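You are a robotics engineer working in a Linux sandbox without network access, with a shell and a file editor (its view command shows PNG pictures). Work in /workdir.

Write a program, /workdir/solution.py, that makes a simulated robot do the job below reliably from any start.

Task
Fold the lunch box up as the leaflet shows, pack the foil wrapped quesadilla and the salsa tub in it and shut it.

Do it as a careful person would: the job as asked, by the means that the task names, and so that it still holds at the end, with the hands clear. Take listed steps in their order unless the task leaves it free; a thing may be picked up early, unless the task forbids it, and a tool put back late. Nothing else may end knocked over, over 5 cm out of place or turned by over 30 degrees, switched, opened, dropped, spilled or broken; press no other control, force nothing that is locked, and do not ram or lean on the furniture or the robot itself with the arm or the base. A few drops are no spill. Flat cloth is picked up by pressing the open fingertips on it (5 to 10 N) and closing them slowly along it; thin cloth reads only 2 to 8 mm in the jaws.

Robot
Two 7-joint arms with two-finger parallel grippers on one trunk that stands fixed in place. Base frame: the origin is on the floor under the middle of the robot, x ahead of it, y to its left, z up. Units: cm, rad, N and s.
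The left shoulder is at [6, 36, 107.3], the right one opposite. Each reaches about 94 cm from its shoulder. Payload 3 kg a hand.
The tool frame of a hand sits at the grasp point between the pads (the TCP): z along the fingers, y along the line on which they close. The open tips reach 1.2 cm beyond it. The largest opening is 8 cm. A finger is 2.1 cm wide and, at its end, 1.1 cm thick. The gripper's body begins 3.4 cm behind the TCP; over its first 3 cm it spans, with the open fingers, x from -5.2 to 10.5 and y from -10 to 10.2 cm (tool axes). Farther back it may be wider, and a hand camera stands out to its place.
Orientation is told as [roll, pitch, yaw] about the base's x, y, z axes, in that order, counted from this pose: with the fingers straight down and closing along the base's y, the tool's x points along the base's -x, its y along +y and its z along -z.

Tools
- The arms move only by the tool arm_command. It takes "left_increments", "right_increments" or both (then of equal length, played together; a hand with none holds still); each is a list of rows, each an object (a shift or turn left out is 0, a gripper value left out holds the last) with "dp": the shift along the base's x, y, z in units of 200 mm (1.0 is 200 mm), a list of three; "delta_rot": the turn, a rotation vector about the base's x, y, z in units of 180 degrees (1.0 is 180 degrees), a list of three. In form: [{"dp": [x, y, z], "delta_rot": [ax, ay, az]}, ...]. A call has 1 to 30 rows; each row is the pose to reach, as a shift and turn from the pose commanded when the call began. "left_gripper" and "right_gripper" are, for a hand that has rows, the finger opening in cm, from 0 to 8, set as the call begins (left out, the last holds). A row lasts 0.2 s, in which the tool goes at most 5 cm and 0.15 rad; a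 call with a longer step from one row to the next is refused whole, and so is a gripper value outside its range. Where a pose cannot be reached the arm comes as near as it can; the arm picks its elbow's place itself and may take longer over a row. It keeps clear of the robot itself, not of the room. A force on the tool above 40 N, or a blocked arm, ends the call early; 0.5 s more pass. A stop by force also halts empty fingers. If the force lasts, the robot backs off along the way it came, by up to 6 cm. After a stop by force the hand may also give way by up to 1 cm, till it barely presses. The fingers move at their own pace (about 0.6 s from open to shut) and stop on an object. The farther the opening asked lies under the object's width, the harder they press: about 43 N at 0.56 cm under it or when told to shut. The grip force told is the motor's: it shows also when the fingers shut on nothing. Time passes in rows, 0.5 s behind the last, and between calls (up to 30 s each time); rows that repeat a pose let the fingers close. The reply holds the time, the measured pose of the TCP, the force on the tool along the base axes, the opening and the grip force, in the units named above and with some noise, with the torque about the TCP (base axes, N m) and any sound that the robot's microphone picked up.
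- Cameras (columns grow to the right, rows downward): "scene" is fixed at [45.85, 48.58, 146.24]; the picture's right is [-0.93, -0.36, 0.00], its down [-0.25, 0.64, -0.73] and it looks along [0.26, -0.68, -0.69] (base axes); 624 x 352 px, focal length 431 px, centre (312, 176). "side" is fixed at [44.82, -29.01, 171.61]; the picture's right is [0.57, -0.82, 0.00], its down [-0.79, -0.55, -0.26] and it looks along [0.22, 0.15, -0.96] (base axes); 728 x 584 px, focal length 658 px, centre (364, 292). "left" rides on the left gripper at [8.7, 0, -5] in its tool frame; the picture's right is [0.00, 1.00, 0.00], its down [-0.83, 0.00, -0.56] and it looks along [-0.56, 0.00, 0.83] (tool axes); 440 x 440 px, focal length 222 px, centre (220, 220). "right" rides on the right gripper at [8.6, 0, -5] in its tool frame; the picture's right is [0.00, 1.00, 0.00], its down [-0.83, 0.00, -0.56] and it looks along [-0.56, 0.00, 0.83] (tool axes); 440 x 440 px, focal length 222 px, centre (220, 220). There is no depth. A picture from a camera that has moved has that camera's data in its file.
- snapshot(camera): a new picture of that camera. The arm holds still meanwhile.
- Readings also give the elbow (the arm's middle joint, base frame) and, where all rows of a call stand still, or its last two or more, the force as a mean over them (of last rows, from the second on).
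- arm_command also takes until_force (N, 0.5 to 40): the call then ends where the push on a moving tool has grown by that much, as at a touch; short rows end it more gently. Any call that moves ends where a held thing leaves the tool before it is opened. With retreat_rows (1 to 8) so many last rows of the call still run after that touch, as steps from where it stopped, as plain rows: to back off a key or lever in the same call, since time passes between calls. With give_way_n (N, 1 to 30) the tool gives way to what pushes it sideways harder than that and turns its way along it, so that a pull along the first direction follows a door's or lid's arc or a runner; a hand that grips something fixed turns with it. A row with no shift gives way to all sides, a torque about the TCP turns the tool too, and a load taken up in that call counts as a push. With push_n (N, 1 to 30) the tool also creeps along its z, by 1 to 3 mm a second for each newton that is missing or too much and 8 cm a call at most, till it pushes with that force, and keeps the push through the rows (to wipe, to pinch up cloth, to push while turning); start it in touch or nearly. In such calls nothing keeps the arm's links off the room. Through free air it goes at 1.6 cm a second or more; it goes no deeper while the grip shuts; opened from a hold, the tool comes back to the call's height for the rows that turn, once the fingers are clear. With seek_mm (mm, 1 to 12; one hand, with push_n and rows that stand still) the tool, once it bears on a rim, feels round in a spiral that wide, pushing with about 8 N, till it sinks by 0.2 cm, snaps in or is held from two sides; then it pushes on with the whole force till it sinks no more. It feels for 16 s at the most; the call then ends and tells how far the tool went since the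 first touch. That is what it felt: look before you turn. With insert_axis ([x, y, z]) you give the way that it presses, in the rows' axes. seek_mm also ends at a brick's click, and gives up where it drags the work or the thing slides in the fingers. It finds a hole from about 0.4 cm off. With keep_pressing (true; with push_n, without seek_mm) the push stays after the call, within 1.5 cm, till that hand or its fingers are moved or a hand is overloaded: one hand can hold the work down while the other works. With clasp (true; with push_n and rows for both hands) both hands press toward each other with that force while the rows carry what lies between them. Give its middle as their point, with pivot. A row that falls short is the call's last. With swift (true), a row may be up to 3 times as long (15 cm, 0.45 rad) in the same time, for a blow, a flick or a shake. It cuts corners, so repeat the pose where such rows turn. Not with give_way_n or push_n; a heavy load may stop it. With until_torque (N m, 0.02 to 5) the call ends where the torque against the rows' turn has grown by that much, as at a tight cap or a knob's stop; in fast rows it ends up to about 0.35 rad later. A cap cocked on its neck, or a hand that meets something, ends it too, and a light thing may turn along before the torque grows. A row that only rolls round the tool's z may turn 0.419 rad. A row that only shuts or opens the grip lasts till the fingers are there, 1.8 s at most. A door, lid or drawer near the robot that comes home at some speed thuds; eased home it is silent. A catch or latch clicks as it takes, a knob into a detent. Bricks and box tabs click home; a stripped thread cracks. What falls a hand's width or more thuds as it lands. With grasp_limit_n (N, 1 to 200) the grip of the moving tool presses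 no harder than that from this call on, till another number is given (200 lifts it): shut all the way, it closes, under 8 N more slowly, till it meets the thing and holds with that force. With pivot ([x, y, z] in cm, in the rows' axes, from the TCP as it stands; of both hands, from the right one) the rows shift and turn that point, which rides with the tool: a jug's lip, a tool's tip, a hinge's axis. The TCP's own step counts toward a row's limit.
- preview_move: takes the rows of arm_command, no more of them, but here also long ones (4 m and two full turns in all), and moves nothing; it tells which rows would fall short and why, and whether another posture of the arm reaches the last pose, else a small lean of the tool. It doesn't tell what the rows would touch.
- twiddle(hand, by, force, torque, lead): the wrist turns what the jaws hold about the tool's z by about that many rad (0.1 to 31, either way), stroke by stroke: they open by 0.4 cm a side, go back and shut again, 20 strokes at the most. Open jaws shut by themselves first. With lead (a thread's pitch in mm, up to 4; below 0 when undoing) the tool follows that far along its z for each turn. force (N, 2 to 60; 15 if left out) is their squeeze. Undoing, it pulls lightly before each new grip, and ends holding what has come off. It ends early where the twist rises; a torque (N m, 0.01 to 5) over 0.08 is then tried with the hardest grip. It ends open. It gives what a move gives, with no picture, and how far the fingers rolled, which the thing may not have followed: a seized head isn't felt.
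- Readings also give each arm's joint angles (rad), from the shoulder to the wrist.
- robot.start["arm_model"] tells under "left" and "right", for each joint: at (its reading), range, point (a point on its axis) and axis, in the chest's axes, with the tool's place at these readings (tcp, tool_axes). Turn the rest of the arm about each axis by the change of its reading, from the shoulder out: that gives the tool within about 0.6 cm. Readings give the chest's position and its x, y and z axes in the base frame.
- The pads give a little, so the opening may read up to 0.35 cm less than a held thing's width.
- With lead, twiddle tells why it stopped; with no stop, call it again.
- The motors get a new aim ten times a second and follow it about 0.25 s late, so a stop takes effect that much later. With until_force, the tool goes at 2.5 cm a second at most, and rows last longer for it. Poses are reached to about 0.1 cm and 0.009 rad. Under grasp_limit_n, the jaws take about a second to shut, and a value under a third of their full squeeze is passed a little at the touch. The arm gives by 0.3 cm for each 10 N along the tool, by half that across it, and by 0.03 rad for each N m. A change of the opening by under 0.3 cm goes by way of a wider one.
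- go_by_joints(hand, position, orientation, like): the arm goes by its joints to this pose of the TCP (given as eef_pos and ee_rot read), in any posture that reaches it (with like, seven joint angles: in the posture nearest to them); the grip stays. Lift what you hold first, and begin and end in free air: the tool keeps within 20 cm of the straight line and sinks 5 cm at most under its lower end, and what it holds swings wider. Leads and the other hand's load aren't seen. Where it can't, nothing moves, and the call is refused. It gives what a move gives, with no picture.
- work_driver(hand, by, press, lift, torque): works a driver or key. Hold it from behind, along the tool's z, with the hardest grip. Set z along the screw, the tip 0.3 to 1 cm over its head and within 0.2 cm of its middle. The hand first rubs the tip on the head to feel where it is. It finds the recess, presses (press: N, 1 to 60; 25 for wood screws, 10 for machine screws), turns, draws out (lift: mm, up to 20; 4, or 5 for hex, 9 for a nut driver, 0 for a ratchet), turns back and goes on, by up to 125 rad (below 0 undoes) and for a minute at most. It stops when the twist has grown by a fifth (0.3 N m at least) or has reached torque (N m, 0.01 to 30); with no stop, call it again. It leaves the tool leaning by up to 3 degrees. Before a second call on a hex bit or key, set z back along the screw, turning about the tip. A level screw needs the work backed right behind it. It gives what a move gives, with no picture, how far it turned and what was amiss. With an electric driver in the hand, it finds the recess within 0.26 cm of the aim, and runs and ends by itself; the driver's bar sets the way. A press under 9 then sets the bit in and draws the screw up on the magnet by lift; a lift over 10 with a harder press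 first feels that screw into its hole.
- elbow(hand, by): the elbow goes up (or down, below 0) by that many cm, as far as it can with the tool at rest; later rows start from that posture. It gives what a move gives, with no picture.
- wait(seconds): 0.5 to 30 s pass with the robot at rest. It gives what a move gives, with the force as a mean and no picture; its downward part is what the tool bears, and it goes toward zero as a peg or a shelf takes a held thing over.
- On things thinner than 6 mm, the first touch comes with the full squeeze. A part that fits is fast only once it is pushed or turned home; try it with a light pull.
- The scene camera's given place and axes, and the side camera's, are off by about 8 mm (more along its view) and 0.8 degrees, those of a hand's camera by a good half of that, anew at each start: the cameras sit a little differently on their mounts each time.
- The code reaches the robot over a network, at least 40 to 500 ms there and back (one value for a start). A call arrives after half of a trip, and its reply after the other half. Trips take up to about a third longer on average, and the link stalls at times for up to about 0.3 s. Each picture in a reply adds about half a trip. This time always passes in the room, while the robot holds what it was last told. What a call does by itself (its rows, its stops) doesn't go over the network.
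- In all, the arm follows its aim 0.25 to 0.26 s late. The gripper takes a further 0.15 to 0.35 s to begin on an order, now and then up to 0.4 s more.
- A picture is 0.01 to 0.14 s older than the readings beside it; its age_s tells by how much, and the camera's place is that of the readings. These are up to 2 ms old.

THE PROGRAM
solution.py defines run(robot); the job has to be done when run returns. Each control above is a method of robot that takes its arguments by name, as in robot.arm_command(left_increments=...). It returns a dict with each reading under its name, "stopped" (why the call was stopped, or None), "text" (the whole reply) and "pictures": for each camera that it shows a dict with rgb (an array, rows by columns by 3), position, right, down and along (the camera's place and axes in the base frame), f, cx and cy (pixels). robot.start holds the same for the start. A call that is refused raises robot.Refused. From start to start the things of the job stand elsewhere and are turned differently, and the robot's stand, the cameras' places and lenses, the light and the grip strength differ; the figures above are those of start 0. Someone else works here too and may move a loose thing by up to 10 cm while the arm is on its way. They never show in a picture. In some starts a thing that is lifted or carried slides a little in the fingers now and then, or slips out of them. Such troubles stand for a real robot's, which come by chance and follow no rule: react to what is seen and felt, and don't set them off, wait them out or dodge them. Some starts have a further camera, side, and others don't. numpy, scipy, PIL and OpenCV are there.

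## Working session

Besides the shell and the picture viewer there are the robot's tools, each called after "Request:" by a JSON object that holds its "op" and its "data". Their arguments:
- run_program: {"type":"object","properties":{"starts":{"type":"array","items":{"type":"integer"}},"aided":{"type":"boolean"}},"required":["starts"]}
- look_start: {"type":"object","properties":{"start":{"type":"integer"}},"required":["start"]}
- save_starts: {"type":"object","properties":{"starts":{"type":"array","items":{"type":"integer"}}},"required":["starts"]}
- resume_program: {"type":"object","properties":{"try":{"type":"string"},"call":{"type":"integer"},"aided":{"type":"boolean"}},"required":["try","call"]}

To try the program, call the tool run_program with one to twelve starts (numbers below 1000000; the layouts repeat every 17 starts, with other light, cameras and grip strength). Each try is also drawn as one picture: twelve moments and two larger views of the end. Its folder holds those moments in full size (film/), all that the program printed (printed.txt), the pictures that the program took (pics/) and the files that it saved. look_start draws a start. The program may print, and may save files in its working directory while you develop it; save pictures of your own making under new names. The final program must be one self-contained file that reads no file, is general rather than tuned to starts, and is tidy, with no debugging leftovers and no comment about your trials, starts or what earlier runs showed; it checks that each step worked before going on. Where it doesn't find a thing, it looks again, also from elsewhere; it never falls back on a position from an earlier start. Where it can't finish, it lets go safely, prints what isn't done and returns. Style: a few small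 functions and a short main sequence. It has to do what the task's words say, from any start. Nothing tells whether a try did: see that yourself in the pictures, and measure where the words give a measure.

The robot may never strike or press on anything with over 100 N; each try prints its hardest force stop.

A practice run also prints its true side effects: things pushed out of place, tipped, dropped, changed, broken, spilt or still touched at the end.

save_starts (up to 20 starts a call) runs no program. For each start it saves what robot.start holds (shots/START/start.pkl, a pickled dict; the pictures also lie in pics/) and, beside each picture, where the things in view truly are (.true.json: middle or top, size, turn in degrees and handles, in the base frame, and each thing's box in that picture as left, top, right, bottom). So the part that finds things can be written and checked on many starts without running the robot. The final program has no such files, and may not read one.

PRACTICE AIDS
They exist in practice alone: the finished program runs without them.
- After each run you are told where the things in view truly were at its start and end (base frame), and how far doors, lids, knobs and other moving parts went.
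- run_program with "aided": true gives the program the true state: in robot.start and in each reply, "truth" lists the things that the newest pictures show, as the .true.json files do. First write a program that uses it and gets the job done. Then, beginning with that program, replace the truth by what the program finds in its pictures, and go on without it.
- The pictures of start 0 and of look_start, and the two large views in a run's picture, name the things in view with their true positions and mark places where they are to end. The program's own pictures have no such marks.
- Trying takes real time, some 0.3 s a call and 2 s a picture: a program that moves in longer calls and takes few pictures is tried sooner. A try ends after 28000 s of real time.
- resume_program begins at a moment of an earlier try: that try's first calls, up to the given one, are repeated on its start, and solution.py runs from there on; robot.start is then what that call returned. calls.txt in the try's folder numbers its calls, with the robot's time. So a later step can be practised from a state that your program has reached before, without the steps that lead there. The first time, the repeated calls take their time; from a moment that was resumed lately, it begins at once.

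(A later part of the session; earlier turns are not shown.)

```bash
cd /workdir; cat dev/v.py | head -70
```

```text
import pickle, glob, time, sys
from PIL import Image
exec(open('/workdir/src/a_core.py').read()+open('/workdir/src/b_sight.py').read())
np.set_printoptions(precision=2, suppress=True, linewidth=200)
def looks(d): return [pickle.load(open(f,'rb')) for f in sorted(glob.glob(f'/workdir/runs/{d}/look*.pkl'))]
def pic(L): p=Picture(L['picture'],L['camera']); p.rgb=L['picture']['rgb']; return p
NAMES={'front':'front wall','back':'back wall','lid':'lid','tuck':'tuck flap',**{f'{s} {a}':f'{s} {b}' for s in('left','right') for a,b in (('side','outer wall'),('rim','wall top'),('inner','inner wall'),('front ear','front ear'),('back ear','back ear'),('wing','lid wing'))}}
def truefolds(T): return {'floor':0.,**{k:T.get('lunch box '+v,{}).get('now',0.) for k,v in NAMES.items()}}
def trueframe(T,n='lunch box'): t=T[n]; return Frame([*t['centre'][:2],74.],t['yaw'])
def overlay(S,things,p,k=2,dots=True):
    im=cv2.resize(p.rgb,None,fx=k,fy=k,interpolation=cv2.INTER_CUBIC)
    for t in things:
        C=t.corners(t.frame,t.folds); s,tg,n=S.edges(C,p,3)
        for c in C: cv2.polylines(im,[np.int32(16*((p.pixels(c[1],S.error[p.camera]).clip(-2000,2000)+.5)*k-.5))],True,(0,90,255),1,cv2.LINE_AA,4)
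        at=p.pixels(on_edges(C,s),S.error[p.camera]); q=at+s[:,3:]*(tg-(at*s[:,3:]).sum(1))[:,None]
        if dots:
            for x in q: cv2.circle(im,tuple(map(int,((x+.5)*k-.5)*16)),16,(255,0,0),-1,cv2.LINE_AA,4)
    return im
def case(run, n, name='lunc'):
    """sight, thing (prior), picture, look for the fit after call n"""
    pr=pickle.load(open(f'/workdir/runs/{run}/fit{n:03d}_{name}.pkl','rb')); L=pickle.load(open(f'/workdir/runs/{run}/look{n:03d}.pkl','rb'))
    S=Sight(); S.error,S.wood,S.table=pr['error'],pr['wood'],pr['table']
    t=Thing(pr['thing'],{'lunc':lunch_box(),'ques':QUESADILLA,'sals':TUB}[name]); t.frame=Frame(pr['frame'][:3],pr['frame'][3]); t.folds.update(pr['folds'])
    return S,t,pic(L),L,pr
```

```bash
cd /workdir; ls; cat src/a_core.py
```

```text
__pycache__
dev
lg.sh
mk.sh
mk2.sh
mkd.sh
pics
res.sh
runs
shots
solution.py
src
src_086
src_089
start0
"""Folds the flat lunch box up, packs the quesadilla and the salsa tub in it and shuts it.

Lengths are in cm, angles in degrees. Places on the box are given as (u, v, w): from the middle of its floor
toward the working arm's own side, toward the lid, and up. So one routine serves either arm.
"""
import re
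from contextlib import suppress

import cv2
import numpy as np
from scipy.optimize import least_squares
from scipy.spatial.transform import Rotation

X, Y, Z = np.eye(3)
DOWN = np.diag([-1., 1., -1.])


class Failed(Exception):
    """A step did not do what it should."""


def check(ok, problem):
    if not ok:
        raise Failed(problem)


# ---------------------------------------------------------------- geometry

def sind(a):
    return np.sin(np.radians(a))


def cosd(a):
    return np.cos(np.radians(a))


def wrap(a):
    return (a + 180) % 360 - 180


def rot(axis, a):
    return Rotation.from_rotvec(np.radians(a) * axis).as_matrix()


def turn_between(start, end):
    return Rotation.from_matrix(end @ start.T).as_rotvec()


def hand(camera, lean=0., roll=0.):
    """Fingers down with the camera at this azimuth; lean tilts the wrist away from the camera, roll across it."""
    return rot(Z, camera + 180) @ rot(Y, lean) @ rot(X, roll) @ DOWN


def keyed(a, table):
    """The table's other columns, interpolated at a in its first."""
    first, *others = np.transpose(table)
    return [np.interp(a, first, column) for column in others]


class Frame:
    """A place and a turn on the table; with side -1 it is mirrored, for the left arm."""

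    def __init__(self, origin, yaw, side=1):
        self.origin, self.yaw, self.side = np.array(origin, float), yaw, side
        self.axes = rot(Z, yaw) @ np.diag([side, 1, 1])

    def of(self, arm):
        return Frame(self.origin, self.yaw, arm.side)

    def point(self, local):
        return self.origin + np.asarray(local, float) @ self.axes.T

    def local(self, point):
        return (point - self.origin) @ self.axes

    def pose(self, local, turn, tool_point=(0, 0, 1.2)):
        """The tool pose that puts a point of the tool, by default the middle of its tips, at this place."""
        turn = self.axes @ turn
        return self.point(local) - turn @ tool_point, turn @ np.diag([1, self.side, 1])

    def offset(self, pose, by):
        return pose[0] + self.axes @ by, pose[1]


# ---------------------------------------------------------------- arms

def rows_through(start, paths, step, turn):
    """Cuts the arms' paths into rows of poses that are at most step and turn apart."""
    rows = [start]
    for goals in zip(*paths):
        legs = [(p, R, q - p, turn_between(R, S)) for (p, R), (q, S) in zip(rows[-1], goals)]
        count = max(max(1, np.linalg.norm(d) / step, np.linalg.norm(r) / turn) for _, _, d, r in legs)
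        for f in np.linspace(0, 1, int(np.ceil(count)) + 1)[1:]:
            rows.append([(p + f * d, Rotation.from_rotvec(f * r).as_matrix() @ R) for p, R, d, r in legs])
    return rows[1:]


class Rig:
    """The robot, its last reply and the clicks that it has heard."""

    def __init__(self, robot):
        self.robot, self.reply, self.clicks = robot, robot.start, 0
        self.left, self.right = self.arms = Arm(self, 'left', -1), Arm(self, 'right', 1)
        self.left.other, self.right.other = self.right, self.left

    def call(self, control, **arguments):
        try:
            self.reply = {**self.reply, 'stopped': None, 'text': '', **getattr(self.robot, control)(**arguments)}
        except self.robot.Refused as refusal:
            raise Failed(f'the robot refused: {refusal}')
        self.clicks += ' '.join(re.findall('heard.*', self.reply['text'])).count('click')
        if self.reply['stopped']:
            for arm in self.arms:
                arm.aim = arm.pose
        return self.reply['stopped']

    def play(self, paths, step=4.5, turn=.14, **options):
        """Moves arms together along lists of poses. A thing leaving the fingers only interrupts the move."""
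        rows = rows_through([arm.aim for arm in paths], paths.values(), step, turn)
        while rows:
            part = rows[:30]
            for arm, poses in zip(paths, zip(*part)):
                p, R = arm.aim
                options[arm.name + '_increments'] = [
                    dict(dp=((q - p) / 20).tolist(), delta_rot=(turn_between(R, S) / np.pi).tolist()) for q, S in poses]
                arm.aim = poses[-1]
            stopped = self.call('arm_command', **options)
            check(not stopped or 'left the tool' in stopped, stopped)
            rows = rows[int(re.search(r'\d+', stopped)[0]) if stopped else 30:]
            if stopped:
                rows = rows_through([arm.aim for arm in paths], zip(*rows), step, turn)
        for arm in paths:
            miss = np.linalg.norm(arm.pose[0] - arm.aim[0])
            short = miss > 2 and 'push_n' not in options
            if short or 'push_n' in options or (miss > .4 and np.linalg.norm(arm.force) < 3):
                arm.aim = arm.pose
            check(not short, f'the {arm.name} arm fell short')


class Arm:
    def __init__(self, rig, name, side):
        self.rig, self.name, self.side = rig, name, side
        self.aim = self.pose

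    def reading(self, name):
        return np.array(self.rig.reply[f'{self.name}_{name}'], float)

    @property
    def pose(self):
        return self.reading('eef_pos'), Rotation.from_euler('xyz', self.reading('ee_rot')).as_matrix() @ DOWN

    @property
    def force(self):
        return self.reading('contact_force')

    @property
    def gap(self):
        return float(self.reading('finger_gap'))

    def move(self, *path, grip=None, **options):
        if grip is not None:
            options[self.name + '_gripper'] = grip
        self.rig.play({self: path}, **options)

    def stay(self, rows=2, **options):
        self.move(*[self.aim] * rows, **options)

    def shift(self, by, **options):
        self.move((self.aim[0] + by, self.aim[1]), **options)

    def reach(self, *path, **options):
        """Moves, then takes out the error that is left."""
        self.move(*path, **options)
        if np.linalg.norm(self.pose[0] - path[-1][0]) > .07:
            self.aim = self.pose
            self.move(path[-1])

    def feel(self, pose):
        """Goes slowly toward a pose. Tells whether it got there without meeting anything."""
        with suppress(Failed):
            self.move(pose, step=.35, until_force=5)
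            return True

    def chain(self, angles):
        """The tool's place and axes, and the places of the joints, at these joint angles."""
        start = self.rig.robot.start
        model, place, turn, joints = start['arm_model'][self.name], np.array(start['chest position']), np.eye(3), []
        for axis, point, a in zip(np.array(model['axis']), model['point'], angles - model['at']):
            joints.append(place + turn @ point)
            turn = turn @ rot(axis, np.degrees(a))
            place = joints[-1] - turn @ point
        return place + turn @ model['tcp'], turn @ np.transpose(model['tool_axes']), joints

    def posture(self, pose, elbow_out, twist):
        """Joint angles for a pose, with the elbow that far outside the upright plane through shoulder and tool.

        The forearm's twist is near the given one, or with None for the elbow just that.
        """
        (p, R), k = pose, -self.side
        low, high = np.transpose(self.rig.robot.start['arm_model'][self.name]['range'])
        shoulder = self.chain(low)[2][1]
        bearing = np.arctan2(p[1] - shoulder[1], p[0] - shoulder[0])
        roll = (k * (np.arctan2(R[1, 0], R[0, 0]) - bearing) + np.pi - 2.35) % (2 * np.pi) - 3.93
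        usual = np.array([-k * bearing, .3, 0, 2.2, twist, .6, roll - twist])
        outward = k * np.array([-np.sin(bearing), np.cos(bearing), 0])

        def misfit(angles):
            place, axes, joints = self.chain(angles)
            swivel = angles[4] - usual[4] if elbow_out is None else .2 * ((joints[3] - shoulder) @ outward - elbow_out)
            return np.r_[place - p, 20 * turn_between(R, axes), swivel, .05 * (angles - usual)]
        first = np.clip(usual, low + .1, high - .1)
        return least_squares(misfit, first, bounds=(low + .05, high - .05), xtol=1e-4, ftol=1e-4).x

    def fly(self, pose, via=0 * Z, grip=None, elbow_out=0., twist=0., rise=True):
        """Goes by the joints to a place off the pose, in a posture fit for the work there, and straight on to it."""
        over = pose[0] + via
        if rise and self.aim[0][2] < over[2] - .5:
            self.shift((over[2] - self.aim[0][2]) * Z)
        if grip is not None and abs(self.gap - grip) > .3:
            self.stay(grip=grip)
        stopped = self.rig.call('go_by_joints', hand=self.name, position=over.tolist(),
                                orientation=Rotation.from_matrix(pose[1] @ DOWN).as_euler('xyz').tolist(),
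                                like=self.posture(pose, elbow_out, twist).tolist())
        self.aim = self.pose
        check(not stopped, stopped)
        if via.any():
            self.move(pose)

    def press(self, newtons):
        """From 5 mm above the card, presses on it with this force and none sideways."""
        self.shift(-(.5 + newtons / 50) * Z, step=.2)
        for _ in range(3):
            error = self.force - newtons * Z
            if np.abs(error).max() < 2.2:
                break
            self.move(*[(self.aim[0] + np.clip(error / [50, 50, 32], -.4, .4), self.aim[1])] * 3)

    def let_go(self, back=6., gap=2.5):
        self.stay(grip=gap, grasp_limit_n=200)
        self.shift(-back * self.aim[1][:, 2])
```

```bash
cd /workdir; cat src/b_sight.py
```

```text
# ---------------------------------------------------------------- shapes

def mirrored(half):
    return half + [(-u, v) for u, v in half[::-1]]


def lunch_box():
    """Each panel's parent, a point and the direction of its crease, its outline in the flat blank and its faces."""
    panels = {
        'floor': (None, (0, 0), X, mirrored([(8.33, -5.27), (8.33, 5.27)])),
        'front': ('floor', (0, -5.27), -X, mirrored([(8, -10.25), (8, -5.27)])),
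        'back': ('floor', (0, 5.27), X, mirrored([(8, 5.27), (8, 10.33)])),
        'lid': ('back', (0, 10.33), X, mirrored([(7.2, 10.33), (7.2, 20.5)])),
        'tuck': ('lid', (0, 20.5), X, mirrored([(6.7, 20.5), (6.7, 23.2), (6.1, 24.45), (4.8, 25)]))}
    ear = [(8, 5.55), (12.5, 5.55), (12.87, 5.95), (12.87, 8.55), (10.4, 10.05), (8, 10.2)]
    for side, k in (('left ', -1), ('right ', 1)):
        for name, parent, crease, outline in (
                ('side', 'floor', 8.33, [(8.33, -5.4), (13.43, -5.4), (13.43, 5.4), (8.33, 5.4)]),
                ('rim', side + 'side', 13.43, [(13.43, -5.05), (14.11, -5.05), (14.11, 5.05), (13.43, 5.05)]),
                ('inner', side + 'rim', 14.11, [(14.11, -5.05), (19.15, -4.7), (19.15, 4.7), (14.11, 5.05)]),
                ('front ear', 'front', 8, [(u, -v) for u, v in ear]),
                ('back ear', 'back', 8, ear),
                ('wing', 'lid', 7.2, [(7.2, 10.55), (8.65, 10.95), (10.1, 12.65), (11.4, 15), (11.4, 18.55), (7.2, 19.9)])):
            panels[side + name] = (parent, (k * crease, 0), -k * Y, [(k * u, v) for u, v in outline])
    return {name: (*panel, (0, .3)) for name, panel in panels.items()}


def lying(outline, faces):
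    return {'floor': (None, (0, 0), X, outline, faces)}


class Thing:
    """A thing of convex panels, where it is believed to be and how far each crease is folded."""

    def __init__(self, name, panels, frame=None):
        self.name, self.panels, self.frame = name, panels, frame
        self.folds, self.height = dict.fromkeys(panels, 0.), panels['floor'][-1][1]

    def corners(self, frame, folds):
        """For each panel, the corners of its two faces."""
        placed, result = {None: (frame.origin, frame.axes)}, []
        for name, (parent, crease, axis, outline, faces) in self.panels.items():
            (p, R), turn, pivot = placed[parent], rot(axis, folds[name]), np.array([*crease, .15])
            p, R = placed[name] = p + R @ (pivot - turn @ pivot), R @ turn
            result.append(p + np.array([[(u, v, w) for u, v in outline] for w in faces]) @ R.T)
        return result


TUB = lying([(2.1 * cosd(a), 2.1 * sind(a)) for a in range(0, 360, 20)], (1.7, 2))
QUESADILLA = lying([(4.4 * cosd(a), 4.6 * sind(a) - 2.3) for a in range(0, 181, 20)], (1.3, 1.7))


# ---------------------------------------------------------------- sight

class Picture:
    """A hand camera's picture as warmth: 1 on the table's wood, 0 on white card or foil."""

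    def __init__(self, data, camera, gap=0.):
        self.camera, self.gap, self.place, self.focal = camera, gap, np.array(data['position']), data['f']
        self.axes = np.array([data['right'], data['down'], data['along']])
        self.centre = np.array([data['cx'], data['cy']]) - .5
        red, _, blue = cv2.split(np.log(cv2.GaussianBlur(np.float32(data['rgb']), (0, 0), .7) + 6))
        self.colour = red - blue

    def pixels(self, points, error):
        """Projects points; error is the camera's shift and small turn on its mount."""
        seen = (points - self.place) @ self.axes.T
        seen = seen + error[:3] + np.cross(np.radians(error[3:]), seen)
        return self.centre + self.focal * seen[..., :2] / np.maximum(seen[..., 2:], .1)

    def warmth(self, pixels, wood):
        """NaN outside the picture and where the hand's own fingers may be."""
        x, y = np.float32(np.moveaxis(pixels, -1, 0))
        colour = cv2.remap(self.colour, x, y, cv2.INTER_LINEAR)
        aside = abs(x - self.centre[0])
        lowest = self.centre[1] + self.focal * np.where(aside < .043 * self.gap * self.focal, .75, .3)
        inside = (aside < self.centre[0] - 1) & (y > 1) & (y < lowest)
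        return np.where(inside, 1 + (colour - wood) / .4, np.nan)


def like_wood(warmth):
    return 1.5 - 2.5 * abs(warmth - 1)


class Sight:
    """Finds things by their outlines against the wood, and learns how the cameras sit on the hands."""

    CELL = .4

    def __init__(self):
        self.error = dict(left=np.zeros(6), right=np.zeros(6))
        self.wood, self.table = {}, 74.
        self.xs, self.ys = np.arange(10, 100, self.CELL), np.arange(-80, 45, self.CELL)

    def learn_wood(self, pictures):
        for camera in self.error:
            colours = np.array([p.colour[:len(p.colour) * 2 // 3] for p in pictures if p.camera == camera])
            counts, bins = np.histogram(colours, 50, (.2, .7))
            peak = bins[np.convolve(counts, np.ones(9), 'same').argmax()]
            self.wood[camera] = np.median(colours[abs(colours - peak) < .1])

    def map(self, pictures, height, measure):
        """A measure of the warmth all over a level plane, averaged over the pictures with the nearest foremost."""
        grid = np.stack(np.broadcast_arrays(self.xs[:, None], self.ys, self.table + height), -1)
        warmth = np.array([p.warmth(p.pixels(grid, self.error[p.camera]), self.wood[p.camera]) for p in pictures])
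        weights = np.isfinite(warmth) * [(np.linalg.norm(grid - p.place, axis=2) / 40) ** -6 for p in pictures]
        return np.float32(np.nansum(weights * measure(warmth).clip(0, 1), 0) / (weights.sum(0) + 1e-3))

    def table_sides(self, pictures):
        """The x of the table's front edge and the y of its right end."""
        bare = self.map(pictures, 0, like_wood)
        rise = np.r_[-np.ones(5), np.ones(5)]
        front = np.correlate(bare[:, abs(self.ys) < 35].mean(1), rise, 'same')[self.xs < 55].argmax()
        right = np.correlate(bare[front:front + 75].mean(0), rise, 'same')[self.ys < -35].argmax()
        return self.xs[front] - self.CELL / 2, self.ys[right] - self.CELL / 2

    def search(self, thing, pictures, yaws, blocked=()):
        """The best match of the thing's footprint on the whole table, as score and frame."""
        pale = self.map(pictures, thing.height, lambda warmth: 1.5 - 2 * warmth)
        for outline in blocked:
            cv2.fillConvexPoly(pale, self.cells(outline), 0, shift=4)
        best, half = (-1, None), 70 if len(thing.panels) > 1 else 20
        for yaw in yaws:
            inside = np.zeros((2 * half + 1,) * 2, np.float32)
            for corners in thing.corners(Frame((0, 0, 0), yaw), thing.folds):
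                if corners[..., 2].max() < 2.5:
                    cv2.fillConvexPoly(inside, self.cells(corners[0], -half * self.CELL), 1, shift=4)
            ring = cv2.dilate(inside, cv2.getStructuringElement(cv2.MORPH_ELLIPSE, (5, 5))) - inside
            score = cv2.filter2D(pale, -1, inside / inside.sum() - ring / ring.sum())
            i, j = np.unravel_index(score.argmax(), score.shape)
            if score[i, j] > best[0]:
                best = score[i, j], Frame((self.xs[i], self.ys[j], self.table), yaw)
        return best

    def fills_outline(self, thing, picture):
        """Tells whether the top of a lying thing shows pale all over where it is believed to be."""
        top = thing.corners(thing.frame, thing.folds)[0][1]
        points = top.mean(0) + np.linspace(.4, .9, 6)[:, None, None] * (top - top.mean(0))
        warmth = picture.warmth(picture.pixels(points, self.error[picture.camera]), self.wood[picture.camera])
        return (warmth < .6).sum() > .85 * np.isfinite(warmth).sum()

    def cells(self, points, corner=None):
        return np.int32(16 * (points[:, :2] - (corner or (self.xs[0], self.ys[0])))[:, ::-1] / self.CELL)

    def edges(self, corners, picture, reach):
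        """Pairs points on the expected outline with the nearest change from card to wood across it."""
        polygons = [picture.pixels(c, self.error[picture.camera]).clip(-3000, 3000) for c in corners]
        covered, samples, first = np.zeros(picture.colour.shape, np.uint8), [], 0
        for solid, polygon in zip(corners, polygons):
            cv2.fillConvexPoly(covered, cv2.convexHull(np.int32(16 * polygon.reshape(-1, 2))), 1, shift=4)
            count = solid.shape[1]
            for a, b in zip(range(count), np.roll(range(count), -1)):
                along = polygon[1, b] - polygon[1, a]
                normal = np.array([along[1], -along[0]]) / (np.linalg.norm(along) + 1e-9)
                normal *= np.sign(normal @ (polygon[1, a] - polygon[1].mean(0)))
                face = first + count * int(normal @ (polygon[1, a] - polygon[0, a]) > 0)
                number = 1 + int(min(np.linalg.norm(solid[0, b] - solid[0, a]) / .6, np.linalg.norm(along) / 3))
                samples += [(face + a, face + b, (i + .5) / number, *normal) for i in range(number)]
            first += 2 * count
        samples = np.reshape(samples, (-1, 5))
        at, normals = picture.pixels(on_edges(corners, samples), self.error[picture.camera]), samples[:, 3:]
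        offsets = np.arange(-reach - 2, reach + 2.1, .5)
        lines = np.float32(at[:, None] + normals[:, None] * offsets[:, None])
        profile = picture.warmth(lines, self.wood[picture.camera]).clip(-.4, 1.2)
        hidden = cv2.remap(covered, lines[..., 0], lines[..., 1], cv2.INTER_NEAREST)[:, abs(offsets - 3) < 1.1].any(1)
        visible = ~hidden & np.isfinite(profile[:, abs(offsets) < 3]).all(1)
        rise = np.nan_to_num(np.diff(profile))
        step = cv2.filter2D(rise, -1, np.array([[.3, .7, 1, 1, 1, 1, 1, .7, .3]]), borderType=cv2.BORDER_CONSTANT)
        middles = offsets[1:] - .25
        peak = (step - .15 * abs(middles) / reach).argmax(1)
        weights = np.maximum(rise, 0) * (abs(middles - middles[peak, None]) < 2.1) + 1e-9
        found = visible & (step[np.arange(len(peak)), peak] > .45)
        targets = (at * normals).sum(1) + weights @ middles / weights.sum(1)
        return samples[found], targets[found], visible.sum()

    def fit(self, thing, pictures, creases=(), reaches=(16, 8, 4, 3), calibrate=False):
        """Moves the thing and these creases onto the pictured outline. Returns the share of it that matches."""
        frame, folds = thing.frame, thing.folds
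        first = np.r_[frame.origin[:2], frame.yaw, [folds[c] for c in creases]]
        doubt = np.r_[3, 3, 10, [15] * len(creases)]
        if calibrate:
            first, doubt = np.r_[first, np.zeros(12)], np.r_[doubt, [.35] * 12]

        def place(x):
            if calibrate:
                self.error = dict(left=x[-12:-6], right=x[-6:])
            thing.frame, thing.folds = Frame((*x[:2], self.table), x[2]), {**folds, **dict(zip(creases, x[3:]))}
            return thing.corners(thing.frame, thing.folds)

        def misfit(x):
            corners = place(x)
            errors = [(p.pixels(on_edges(corners, samples), self.error[p.camera]) * samples[:, 3:]).sum(1) - targets
                      for p, (samples, targets, _) in zip(pictures, pairs)]
            return np.concatenate(errors + [(x - first) / doubt])
        x = first
        for reach in reaches:
            corners = place(x)
            pairs = [self.edges(corners, p, reach) for p in pictures]
            x = least_squares(misfit, x, loss='cauchy', f_scale=reach / 4, x_scale=doubt, max_nfev=8).x
        slack = np.repeat([1 + .15 * p.focal / np.linalg.norm(p.place - frame.origin) for p in pictures],
                          [len(samples) for samples, _, _ in pairs])
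        return (abs(misfit(x)[:-len(x)]) < slack).sum() / (6 + sum(visible for _, _, visible in pairs))


def on_edges(corners, samples):
    """The points that samples name by two corners and a fraction of the way between them."""
    points = np.vstack([c.reshape(-1, 3) for c in corners])
    start, end = points[samples[:, :2].T.astype(int)]
    return start + samples[:, 2:3] * (end - start)
```

```bash
cd /workdir; cat src/c_job.py; cat src/probe.py
```

```text
# ---------------------------------------------------------------- keeping track of things

class Job(Rig):
    """The robot with what it knows of the table, the box and the food, and what each hand holds."""

    def __init__(self, robot):
        super().__init__(robot)
        self.sight, self.box = Sight(), Thing('lunch box', lunch_box())
        self.food = Thing('quesadilla', QUESADILLA), Thing('salsa tub', TUB)
        self.pictures, self.packed = [], []
        self.holder = self.grip = self.carried = self.edge = self.right_end = None

    def at(self, x, y):
        """The frame of a box that stands there, square to the robot."""
        return Frame((x, y, self.sight.table), -90)

    def frame(self, arm):
        return self.box.frame.of(arm)

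    def snap(self, *arms, gap=0.):
        pictures = []
        for arm in arms:
            self.call('snapshot', camera=arm.name)
            pictures.append(Picture(self.reply['pictures'][arm.name], arm.name, gap))
        return pictures

    def survey(self):
        """Pictures the table all round from above."""
        def pose(arm, camera):
            return self.at(50, -10).of(arm).pose((19, 0, 28), hand(camera))
        for arm in self.arms:
            arm.fly(pose(arm, 270), grip=None if self.carried else 8)
        self.pictures = []
        for camera in (200, 270, 450, 360):
            self.play({arm: [pose(arm, 360), pose(arm, camera)] if camera == 450 else [pose(arm, camera)]
                       for arm in self.arms})
            self.pictures += self.snap(*self.arms)

    def find_box(self, pictures, creases=(), spread=40, **options):
        box = self.box
        yaws = np.arange(-spread, spread, 4) + (box.frame.yaw if box.frame else 0)
        box.frame = self.sight.search(box, pictures, yaws)[1]
        check(self.sight.fit(box, pictures, creases, **options) > .5, 'the box is not in sight')

    def find_food(self, food, pictures):
        """Searches all of the table that the right arm serves, except where the box is."""
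        blocked = [c[0] for c in self.box.corners(self.box.frame, self.box.folds) if c[..., 2].min() < self.sight.table + 1]
        blocked.append(np.array([(0, 10), (120, 10), (120, 60), (0, 60)]))
        yaws, before = range(0, 360, 10) if food is self.food[0] else [0], food.frame
        for _ in range(3):
            score, food.frame = self.sight.search(food, pictures, yaws, blocked)
            if score > .55 and self.sight.fit(food, pictures, reaches=(8, 5, 4)) > .55:
                return
            blocked.append(food.corners(food.frame, food.folds)[0][0])
        food.frame = before
        raise Failed(f'the {food.name} is not in sight')

    def park(self, arm):
        arm.fly(self.at(52, -10).of(arm).pose((23, 0, 23), hand(0)))

    def view(self, arm, u=15., rise=True):
        x, y, _ = self.box.frame.origin
        arm.fly(self.at(np.clip(x + 2, 44, 56), y).of(arm).pose((u, 0, 23), hand(0)), elbow_out=1 - arm.side, rise=rise)

    def look(self, arm, expected=None, fly=True):
        """Measures where the box is, and the creases for which an angle is expected."""
        if fly:
            self.view(arm)
        self.box.folds.update(expected or {})
        check(self.sight.fit(self.box, self.snap(arm), list(expected or ())) > .4, 'the box is not as expected')
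        return self.frame(arm)


# ---------------------------------------------------------------- DEV PROBE
import pickle, sys
np.set_printoptions(precision=2, suppress=True, linewidth=200)
LOG = open('log.txt', 'w'); TRUTH = {}; FRESH = set(); COUNT = [0]; LAST = {}
def say(*a): print(*a, file=LOG, flush=True)
def note(r):
    t = r.get('truth')
    if t:
        if isinstance(t, dict): t = t.get('things', t)
        TRUTH.update({x['name']: x for x in t}); FRESH.clear(); FRESH.update(x['name'] for x in t)
def abbr(n): return ''.join(w[0] for w in n[10:].split()).upper() if n != 'lunch box lid' else 'LID'
def truebox(): t = TRUTH['lunch box']; return Frame([*t['centre'][:2], 74.], t['yaw'])
def angles():
    if 'lunch box' not in TRUTH: return ''
    b = TRUTH['lunch box']
    return ' '.join(f"{abbr(n)}={t['now']:.0f}{'' if n in FRESH else '?'}" for n, t in sorted(TRUTH.items()) if 'now' in t and abs(t['now']) > 1.5) + f" @{b['centre'][0]},{b['centre'][1]},{b['yaw']:.0f}" + (f" tilt{b['tilt']}" if b['tilt'] else '')
def caller():
    f = sys._getframe(2)
    while f.f_back and (f.f_code.co_qualname.startswith(('Rig.', 'Arm.', '_', 'Job.snap', 'Job.look', 'Job.view', 'Job.park', 'Job.find', 'grip_card', 'lift_off', 'stand_on')) or f.f_code.co_name[0] == '<'): f = f.f_back
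    return f'{f.f_code.co_name}:{f.f_lineno-f.f_code.co_firstlineno}'
_call0 = Rig.call
def _call(self, control, **a):
    if not COUNT[0]: note(self.robot.start)
    where = caller()
    try: stopped = _call0(self, control, **a)
    except Failed as e: say('   REFUSED', where, str(e)[:300]); raise
    COUNT[0] += 1; r = self.reply; note(r); o = f'[{COUNT[0]}] {where}'; f = lambda v, n=2: ' '.join(f'{x:.{n}f}' for x in v)
    for arm in self.arms:
        p, F = arm.pose[0], arm.force
        if arm.name in LAST and np.linalg.norm(p-LAST[arm.name][0]) < .05 and np.linalg.norm(F) < 2.5 and abs(arm.gap-LAST[arm.name][1]) < .2: continue
        LAST[arm.name] = p, arm.gap
        if 'lunch box' in TRUTH: B = truebox().of(arm); p, F = B.local(p), F @ B.axes
        o += f' {arm.name[0]}[{f(p, 1)}] F[{f(F, 1)}] g{arm.gap:.2f}'
        q = arm.reading('joint angles')
        if abs(q[4]) > 2.4 or q[5] < -.45: o += f' q[{f(q, 1)}]'
    extra = [l for l in r['text'].split('\n') if ':' not in l[:22] and not l.startswith(('left_', 'right_', 'stops so far')) and 'joints allow' not in l and l]
    say(o, '|', angles(), *re.findall('heard.*', r['text']))
    if stopped: say('   STOP', stopped[:130], '|', ' '.join(extra)[len(stopped):][:300], *[f(arm.reading('joint angles'), 1) for arm in self.arms if 'blocked' in stopped])
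    elif extra and control == 'arm_command': say('   NOTE', ' '.join(extra)[:300])
    if control == 'snapshot':
        keep = {k: v for k, v in r.items() if k not in ('text', 'truth', 'pictures')}
        pickle.dump(dict(where=where, picture=r['pictures'][a['camera']], camera=a['camera'], reply=keep, truth=dict(TRUTH), fresh=set(FRESH)), open(f'look{COUNT[0]:03d}.pkl', 'wb'))
    return stopped
Rig.call = _call

OVERRIDE = False; RETRY = False
NAMES={'front':'front wall','back':'back wall','lid':'lid','tuck':'tuck flap',**{f'{s} {a}':f'{s} {b}' for s in('left','right') for a,b in (('side','outer wall'),('rim','wall top'),('inner','inner wall'),('front ear','front ear'),('back ear','back ear'),('wing','lid wing'))}}
def truefold(c): return TRUTH.get('lunch box '+NAMES[c], {}).get('now', 0.)
_fit0 = Sight.fit
def _fit(self, thing, pictures, creases=(), **k):
    prior = dict(frame=(*thing.frame.origin, thing.frame.yaw), folds=dict(thing.folds), creases=list(creases), error=dict(self.error), wood=dict(self.wood), table=self.table, thing=thing.name, options=k)
    pickle.dump(prior, open(f'fit{COUNT[0]:03d}_{thing.name[:4]}.pkl', 'wb'))
    q = _fit0(self, thing, pictures, creases, **k); n = {'quesadilla': 'foil wrapped quesadilla'}.get(thing.name, thing.name); t = TRUTH.get(n)
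    o = f'   FIT {caller()} {thing.name} q={q:.2f}'
    if t:
        B = Frame([*t['centre'][:2], 74.], t['yaw']); o += f" err {B.local(thing.frame.origin)} {wrap(thing.frame.yaw-B.yaw):.1f}{'' if n in FRESH else '?'} prior {B.local(np.array(prior['frame'][:3]))[:2]}"
        o += ''.join(f' {c} {thing.folds[c]:.0f}/{truefold(c):.0f}' for c in creases)
        if OVERRIDE and n == 'lunch box' and len(pictures) == 1:
            thing.frame = Frame([*t['centre'][:2], self.table], t['yaw']); thing.folds.update({c: truefold(c) for c in creases}); q = .9
    else: o += f' at {thing.frame.origin} {wrap(thing.frame.yaw):.0f} ' + ''.join(f' {c} {thing.folds[c]:.0f}' for c in creases)
    say(o); return q
Sight.fit = _fit
_Failed0 = Failed.__init__
def _Failed(self, *a): _Failed0(self, *a); say('   FAILED', caller(), str(a[0])[:200])
Failed.__init__ = _Failed
_attempt0 = attempt
STATE = None; STEP = [-1]; LAST_STEP = 99
def fr(f): return None if f is None else (*map(float, f.origin), float(f.yaw))
def state_of(job):
    S = job.sight
    return dict(step=STEP[0], call=COUNT[0], error={k: v.tolist() for k, v in S.error.items()}, wood={k: float(v) for k, v in S.wood.items()}, table=float(S.table),
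                box=fr(job.box.frame), folds={k: float(v) for k, v in job.box.folds.items()}, food=[fr(f.frame) for f in job.food], edge=job.edge and float(job.edge), right_end=job.right_end and float(job.right_end),
                holder=job.holder and job.holder.name, grip=next((n for n in ('CARRYING', 'LEANING', 'UPRIGHT', 'LOCKED') if globals()[n] is job.grip), None), packed=len(job.packed),
                aims={a.name: (a.aim[0].tolist(), a.aim[1].tolist()) for a in job.arms}, readings={k: np.asarray(v).tolist() for k, v in job.reply.items() if k.startswith(('left_', 'right_'))})
def restore(job, s):
    S = job.sight; S.error = {k: np.array(v) for k, v in s['error'].items()}; S.wood, S.table = s['wood'], s['table']; F = lambda f: Frame(f[:3], f[3])
    job.box.frame = F(s['box']); job.box.folds.update(s['folds']); job.edge, job.right_end = s['edge'], s['right_end']
    for f, x in zip(job.food, s['food']): f.frame = F(x)
    job.holder = s['holder'] and getattr(job, s['holder']); job.grip = s['grip'] and globals()[s['grip']]; job.packed = list(job.food[:s['packed']]); COUNT[0] = s['call']
    for a in job.arms: a.aim = tuple(map(np.array, s['aims'][a.name]))
    note(job.robot.start)
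_Rig0 = Rig.__init__
def _Rig(self, robot):
    if STATE:
        robot.start = {**STATE['readings'], 'time_s': 0, 'arm_model': STATE['arm_model'], 'chest position': [0, 0, 107.3], **robot.start}
    _Rig0(self, robot)
Rig.__init__ = _Rig
def attempt(job, step, *a):
    STEP[0] += 1
    if STATE and STEP[0] < STATE['step'] or STEP[0] > LAST_STEP: return
    if STATE and STEP[0] == STATE['step']: restore(job, STATE)
    open(f'state{STEP[0]:02d}.txt', 'w').write(repr({**state_of(job), 'arm_model': job.robot.start['arm_model']}))
    say('==', STEP[0], step.__name__, 't', job.reply['time_s'])
    if RETRY: return _attempt0(job, step, *a)
    try: step(job, *a)
    except Failed as e: return e
```

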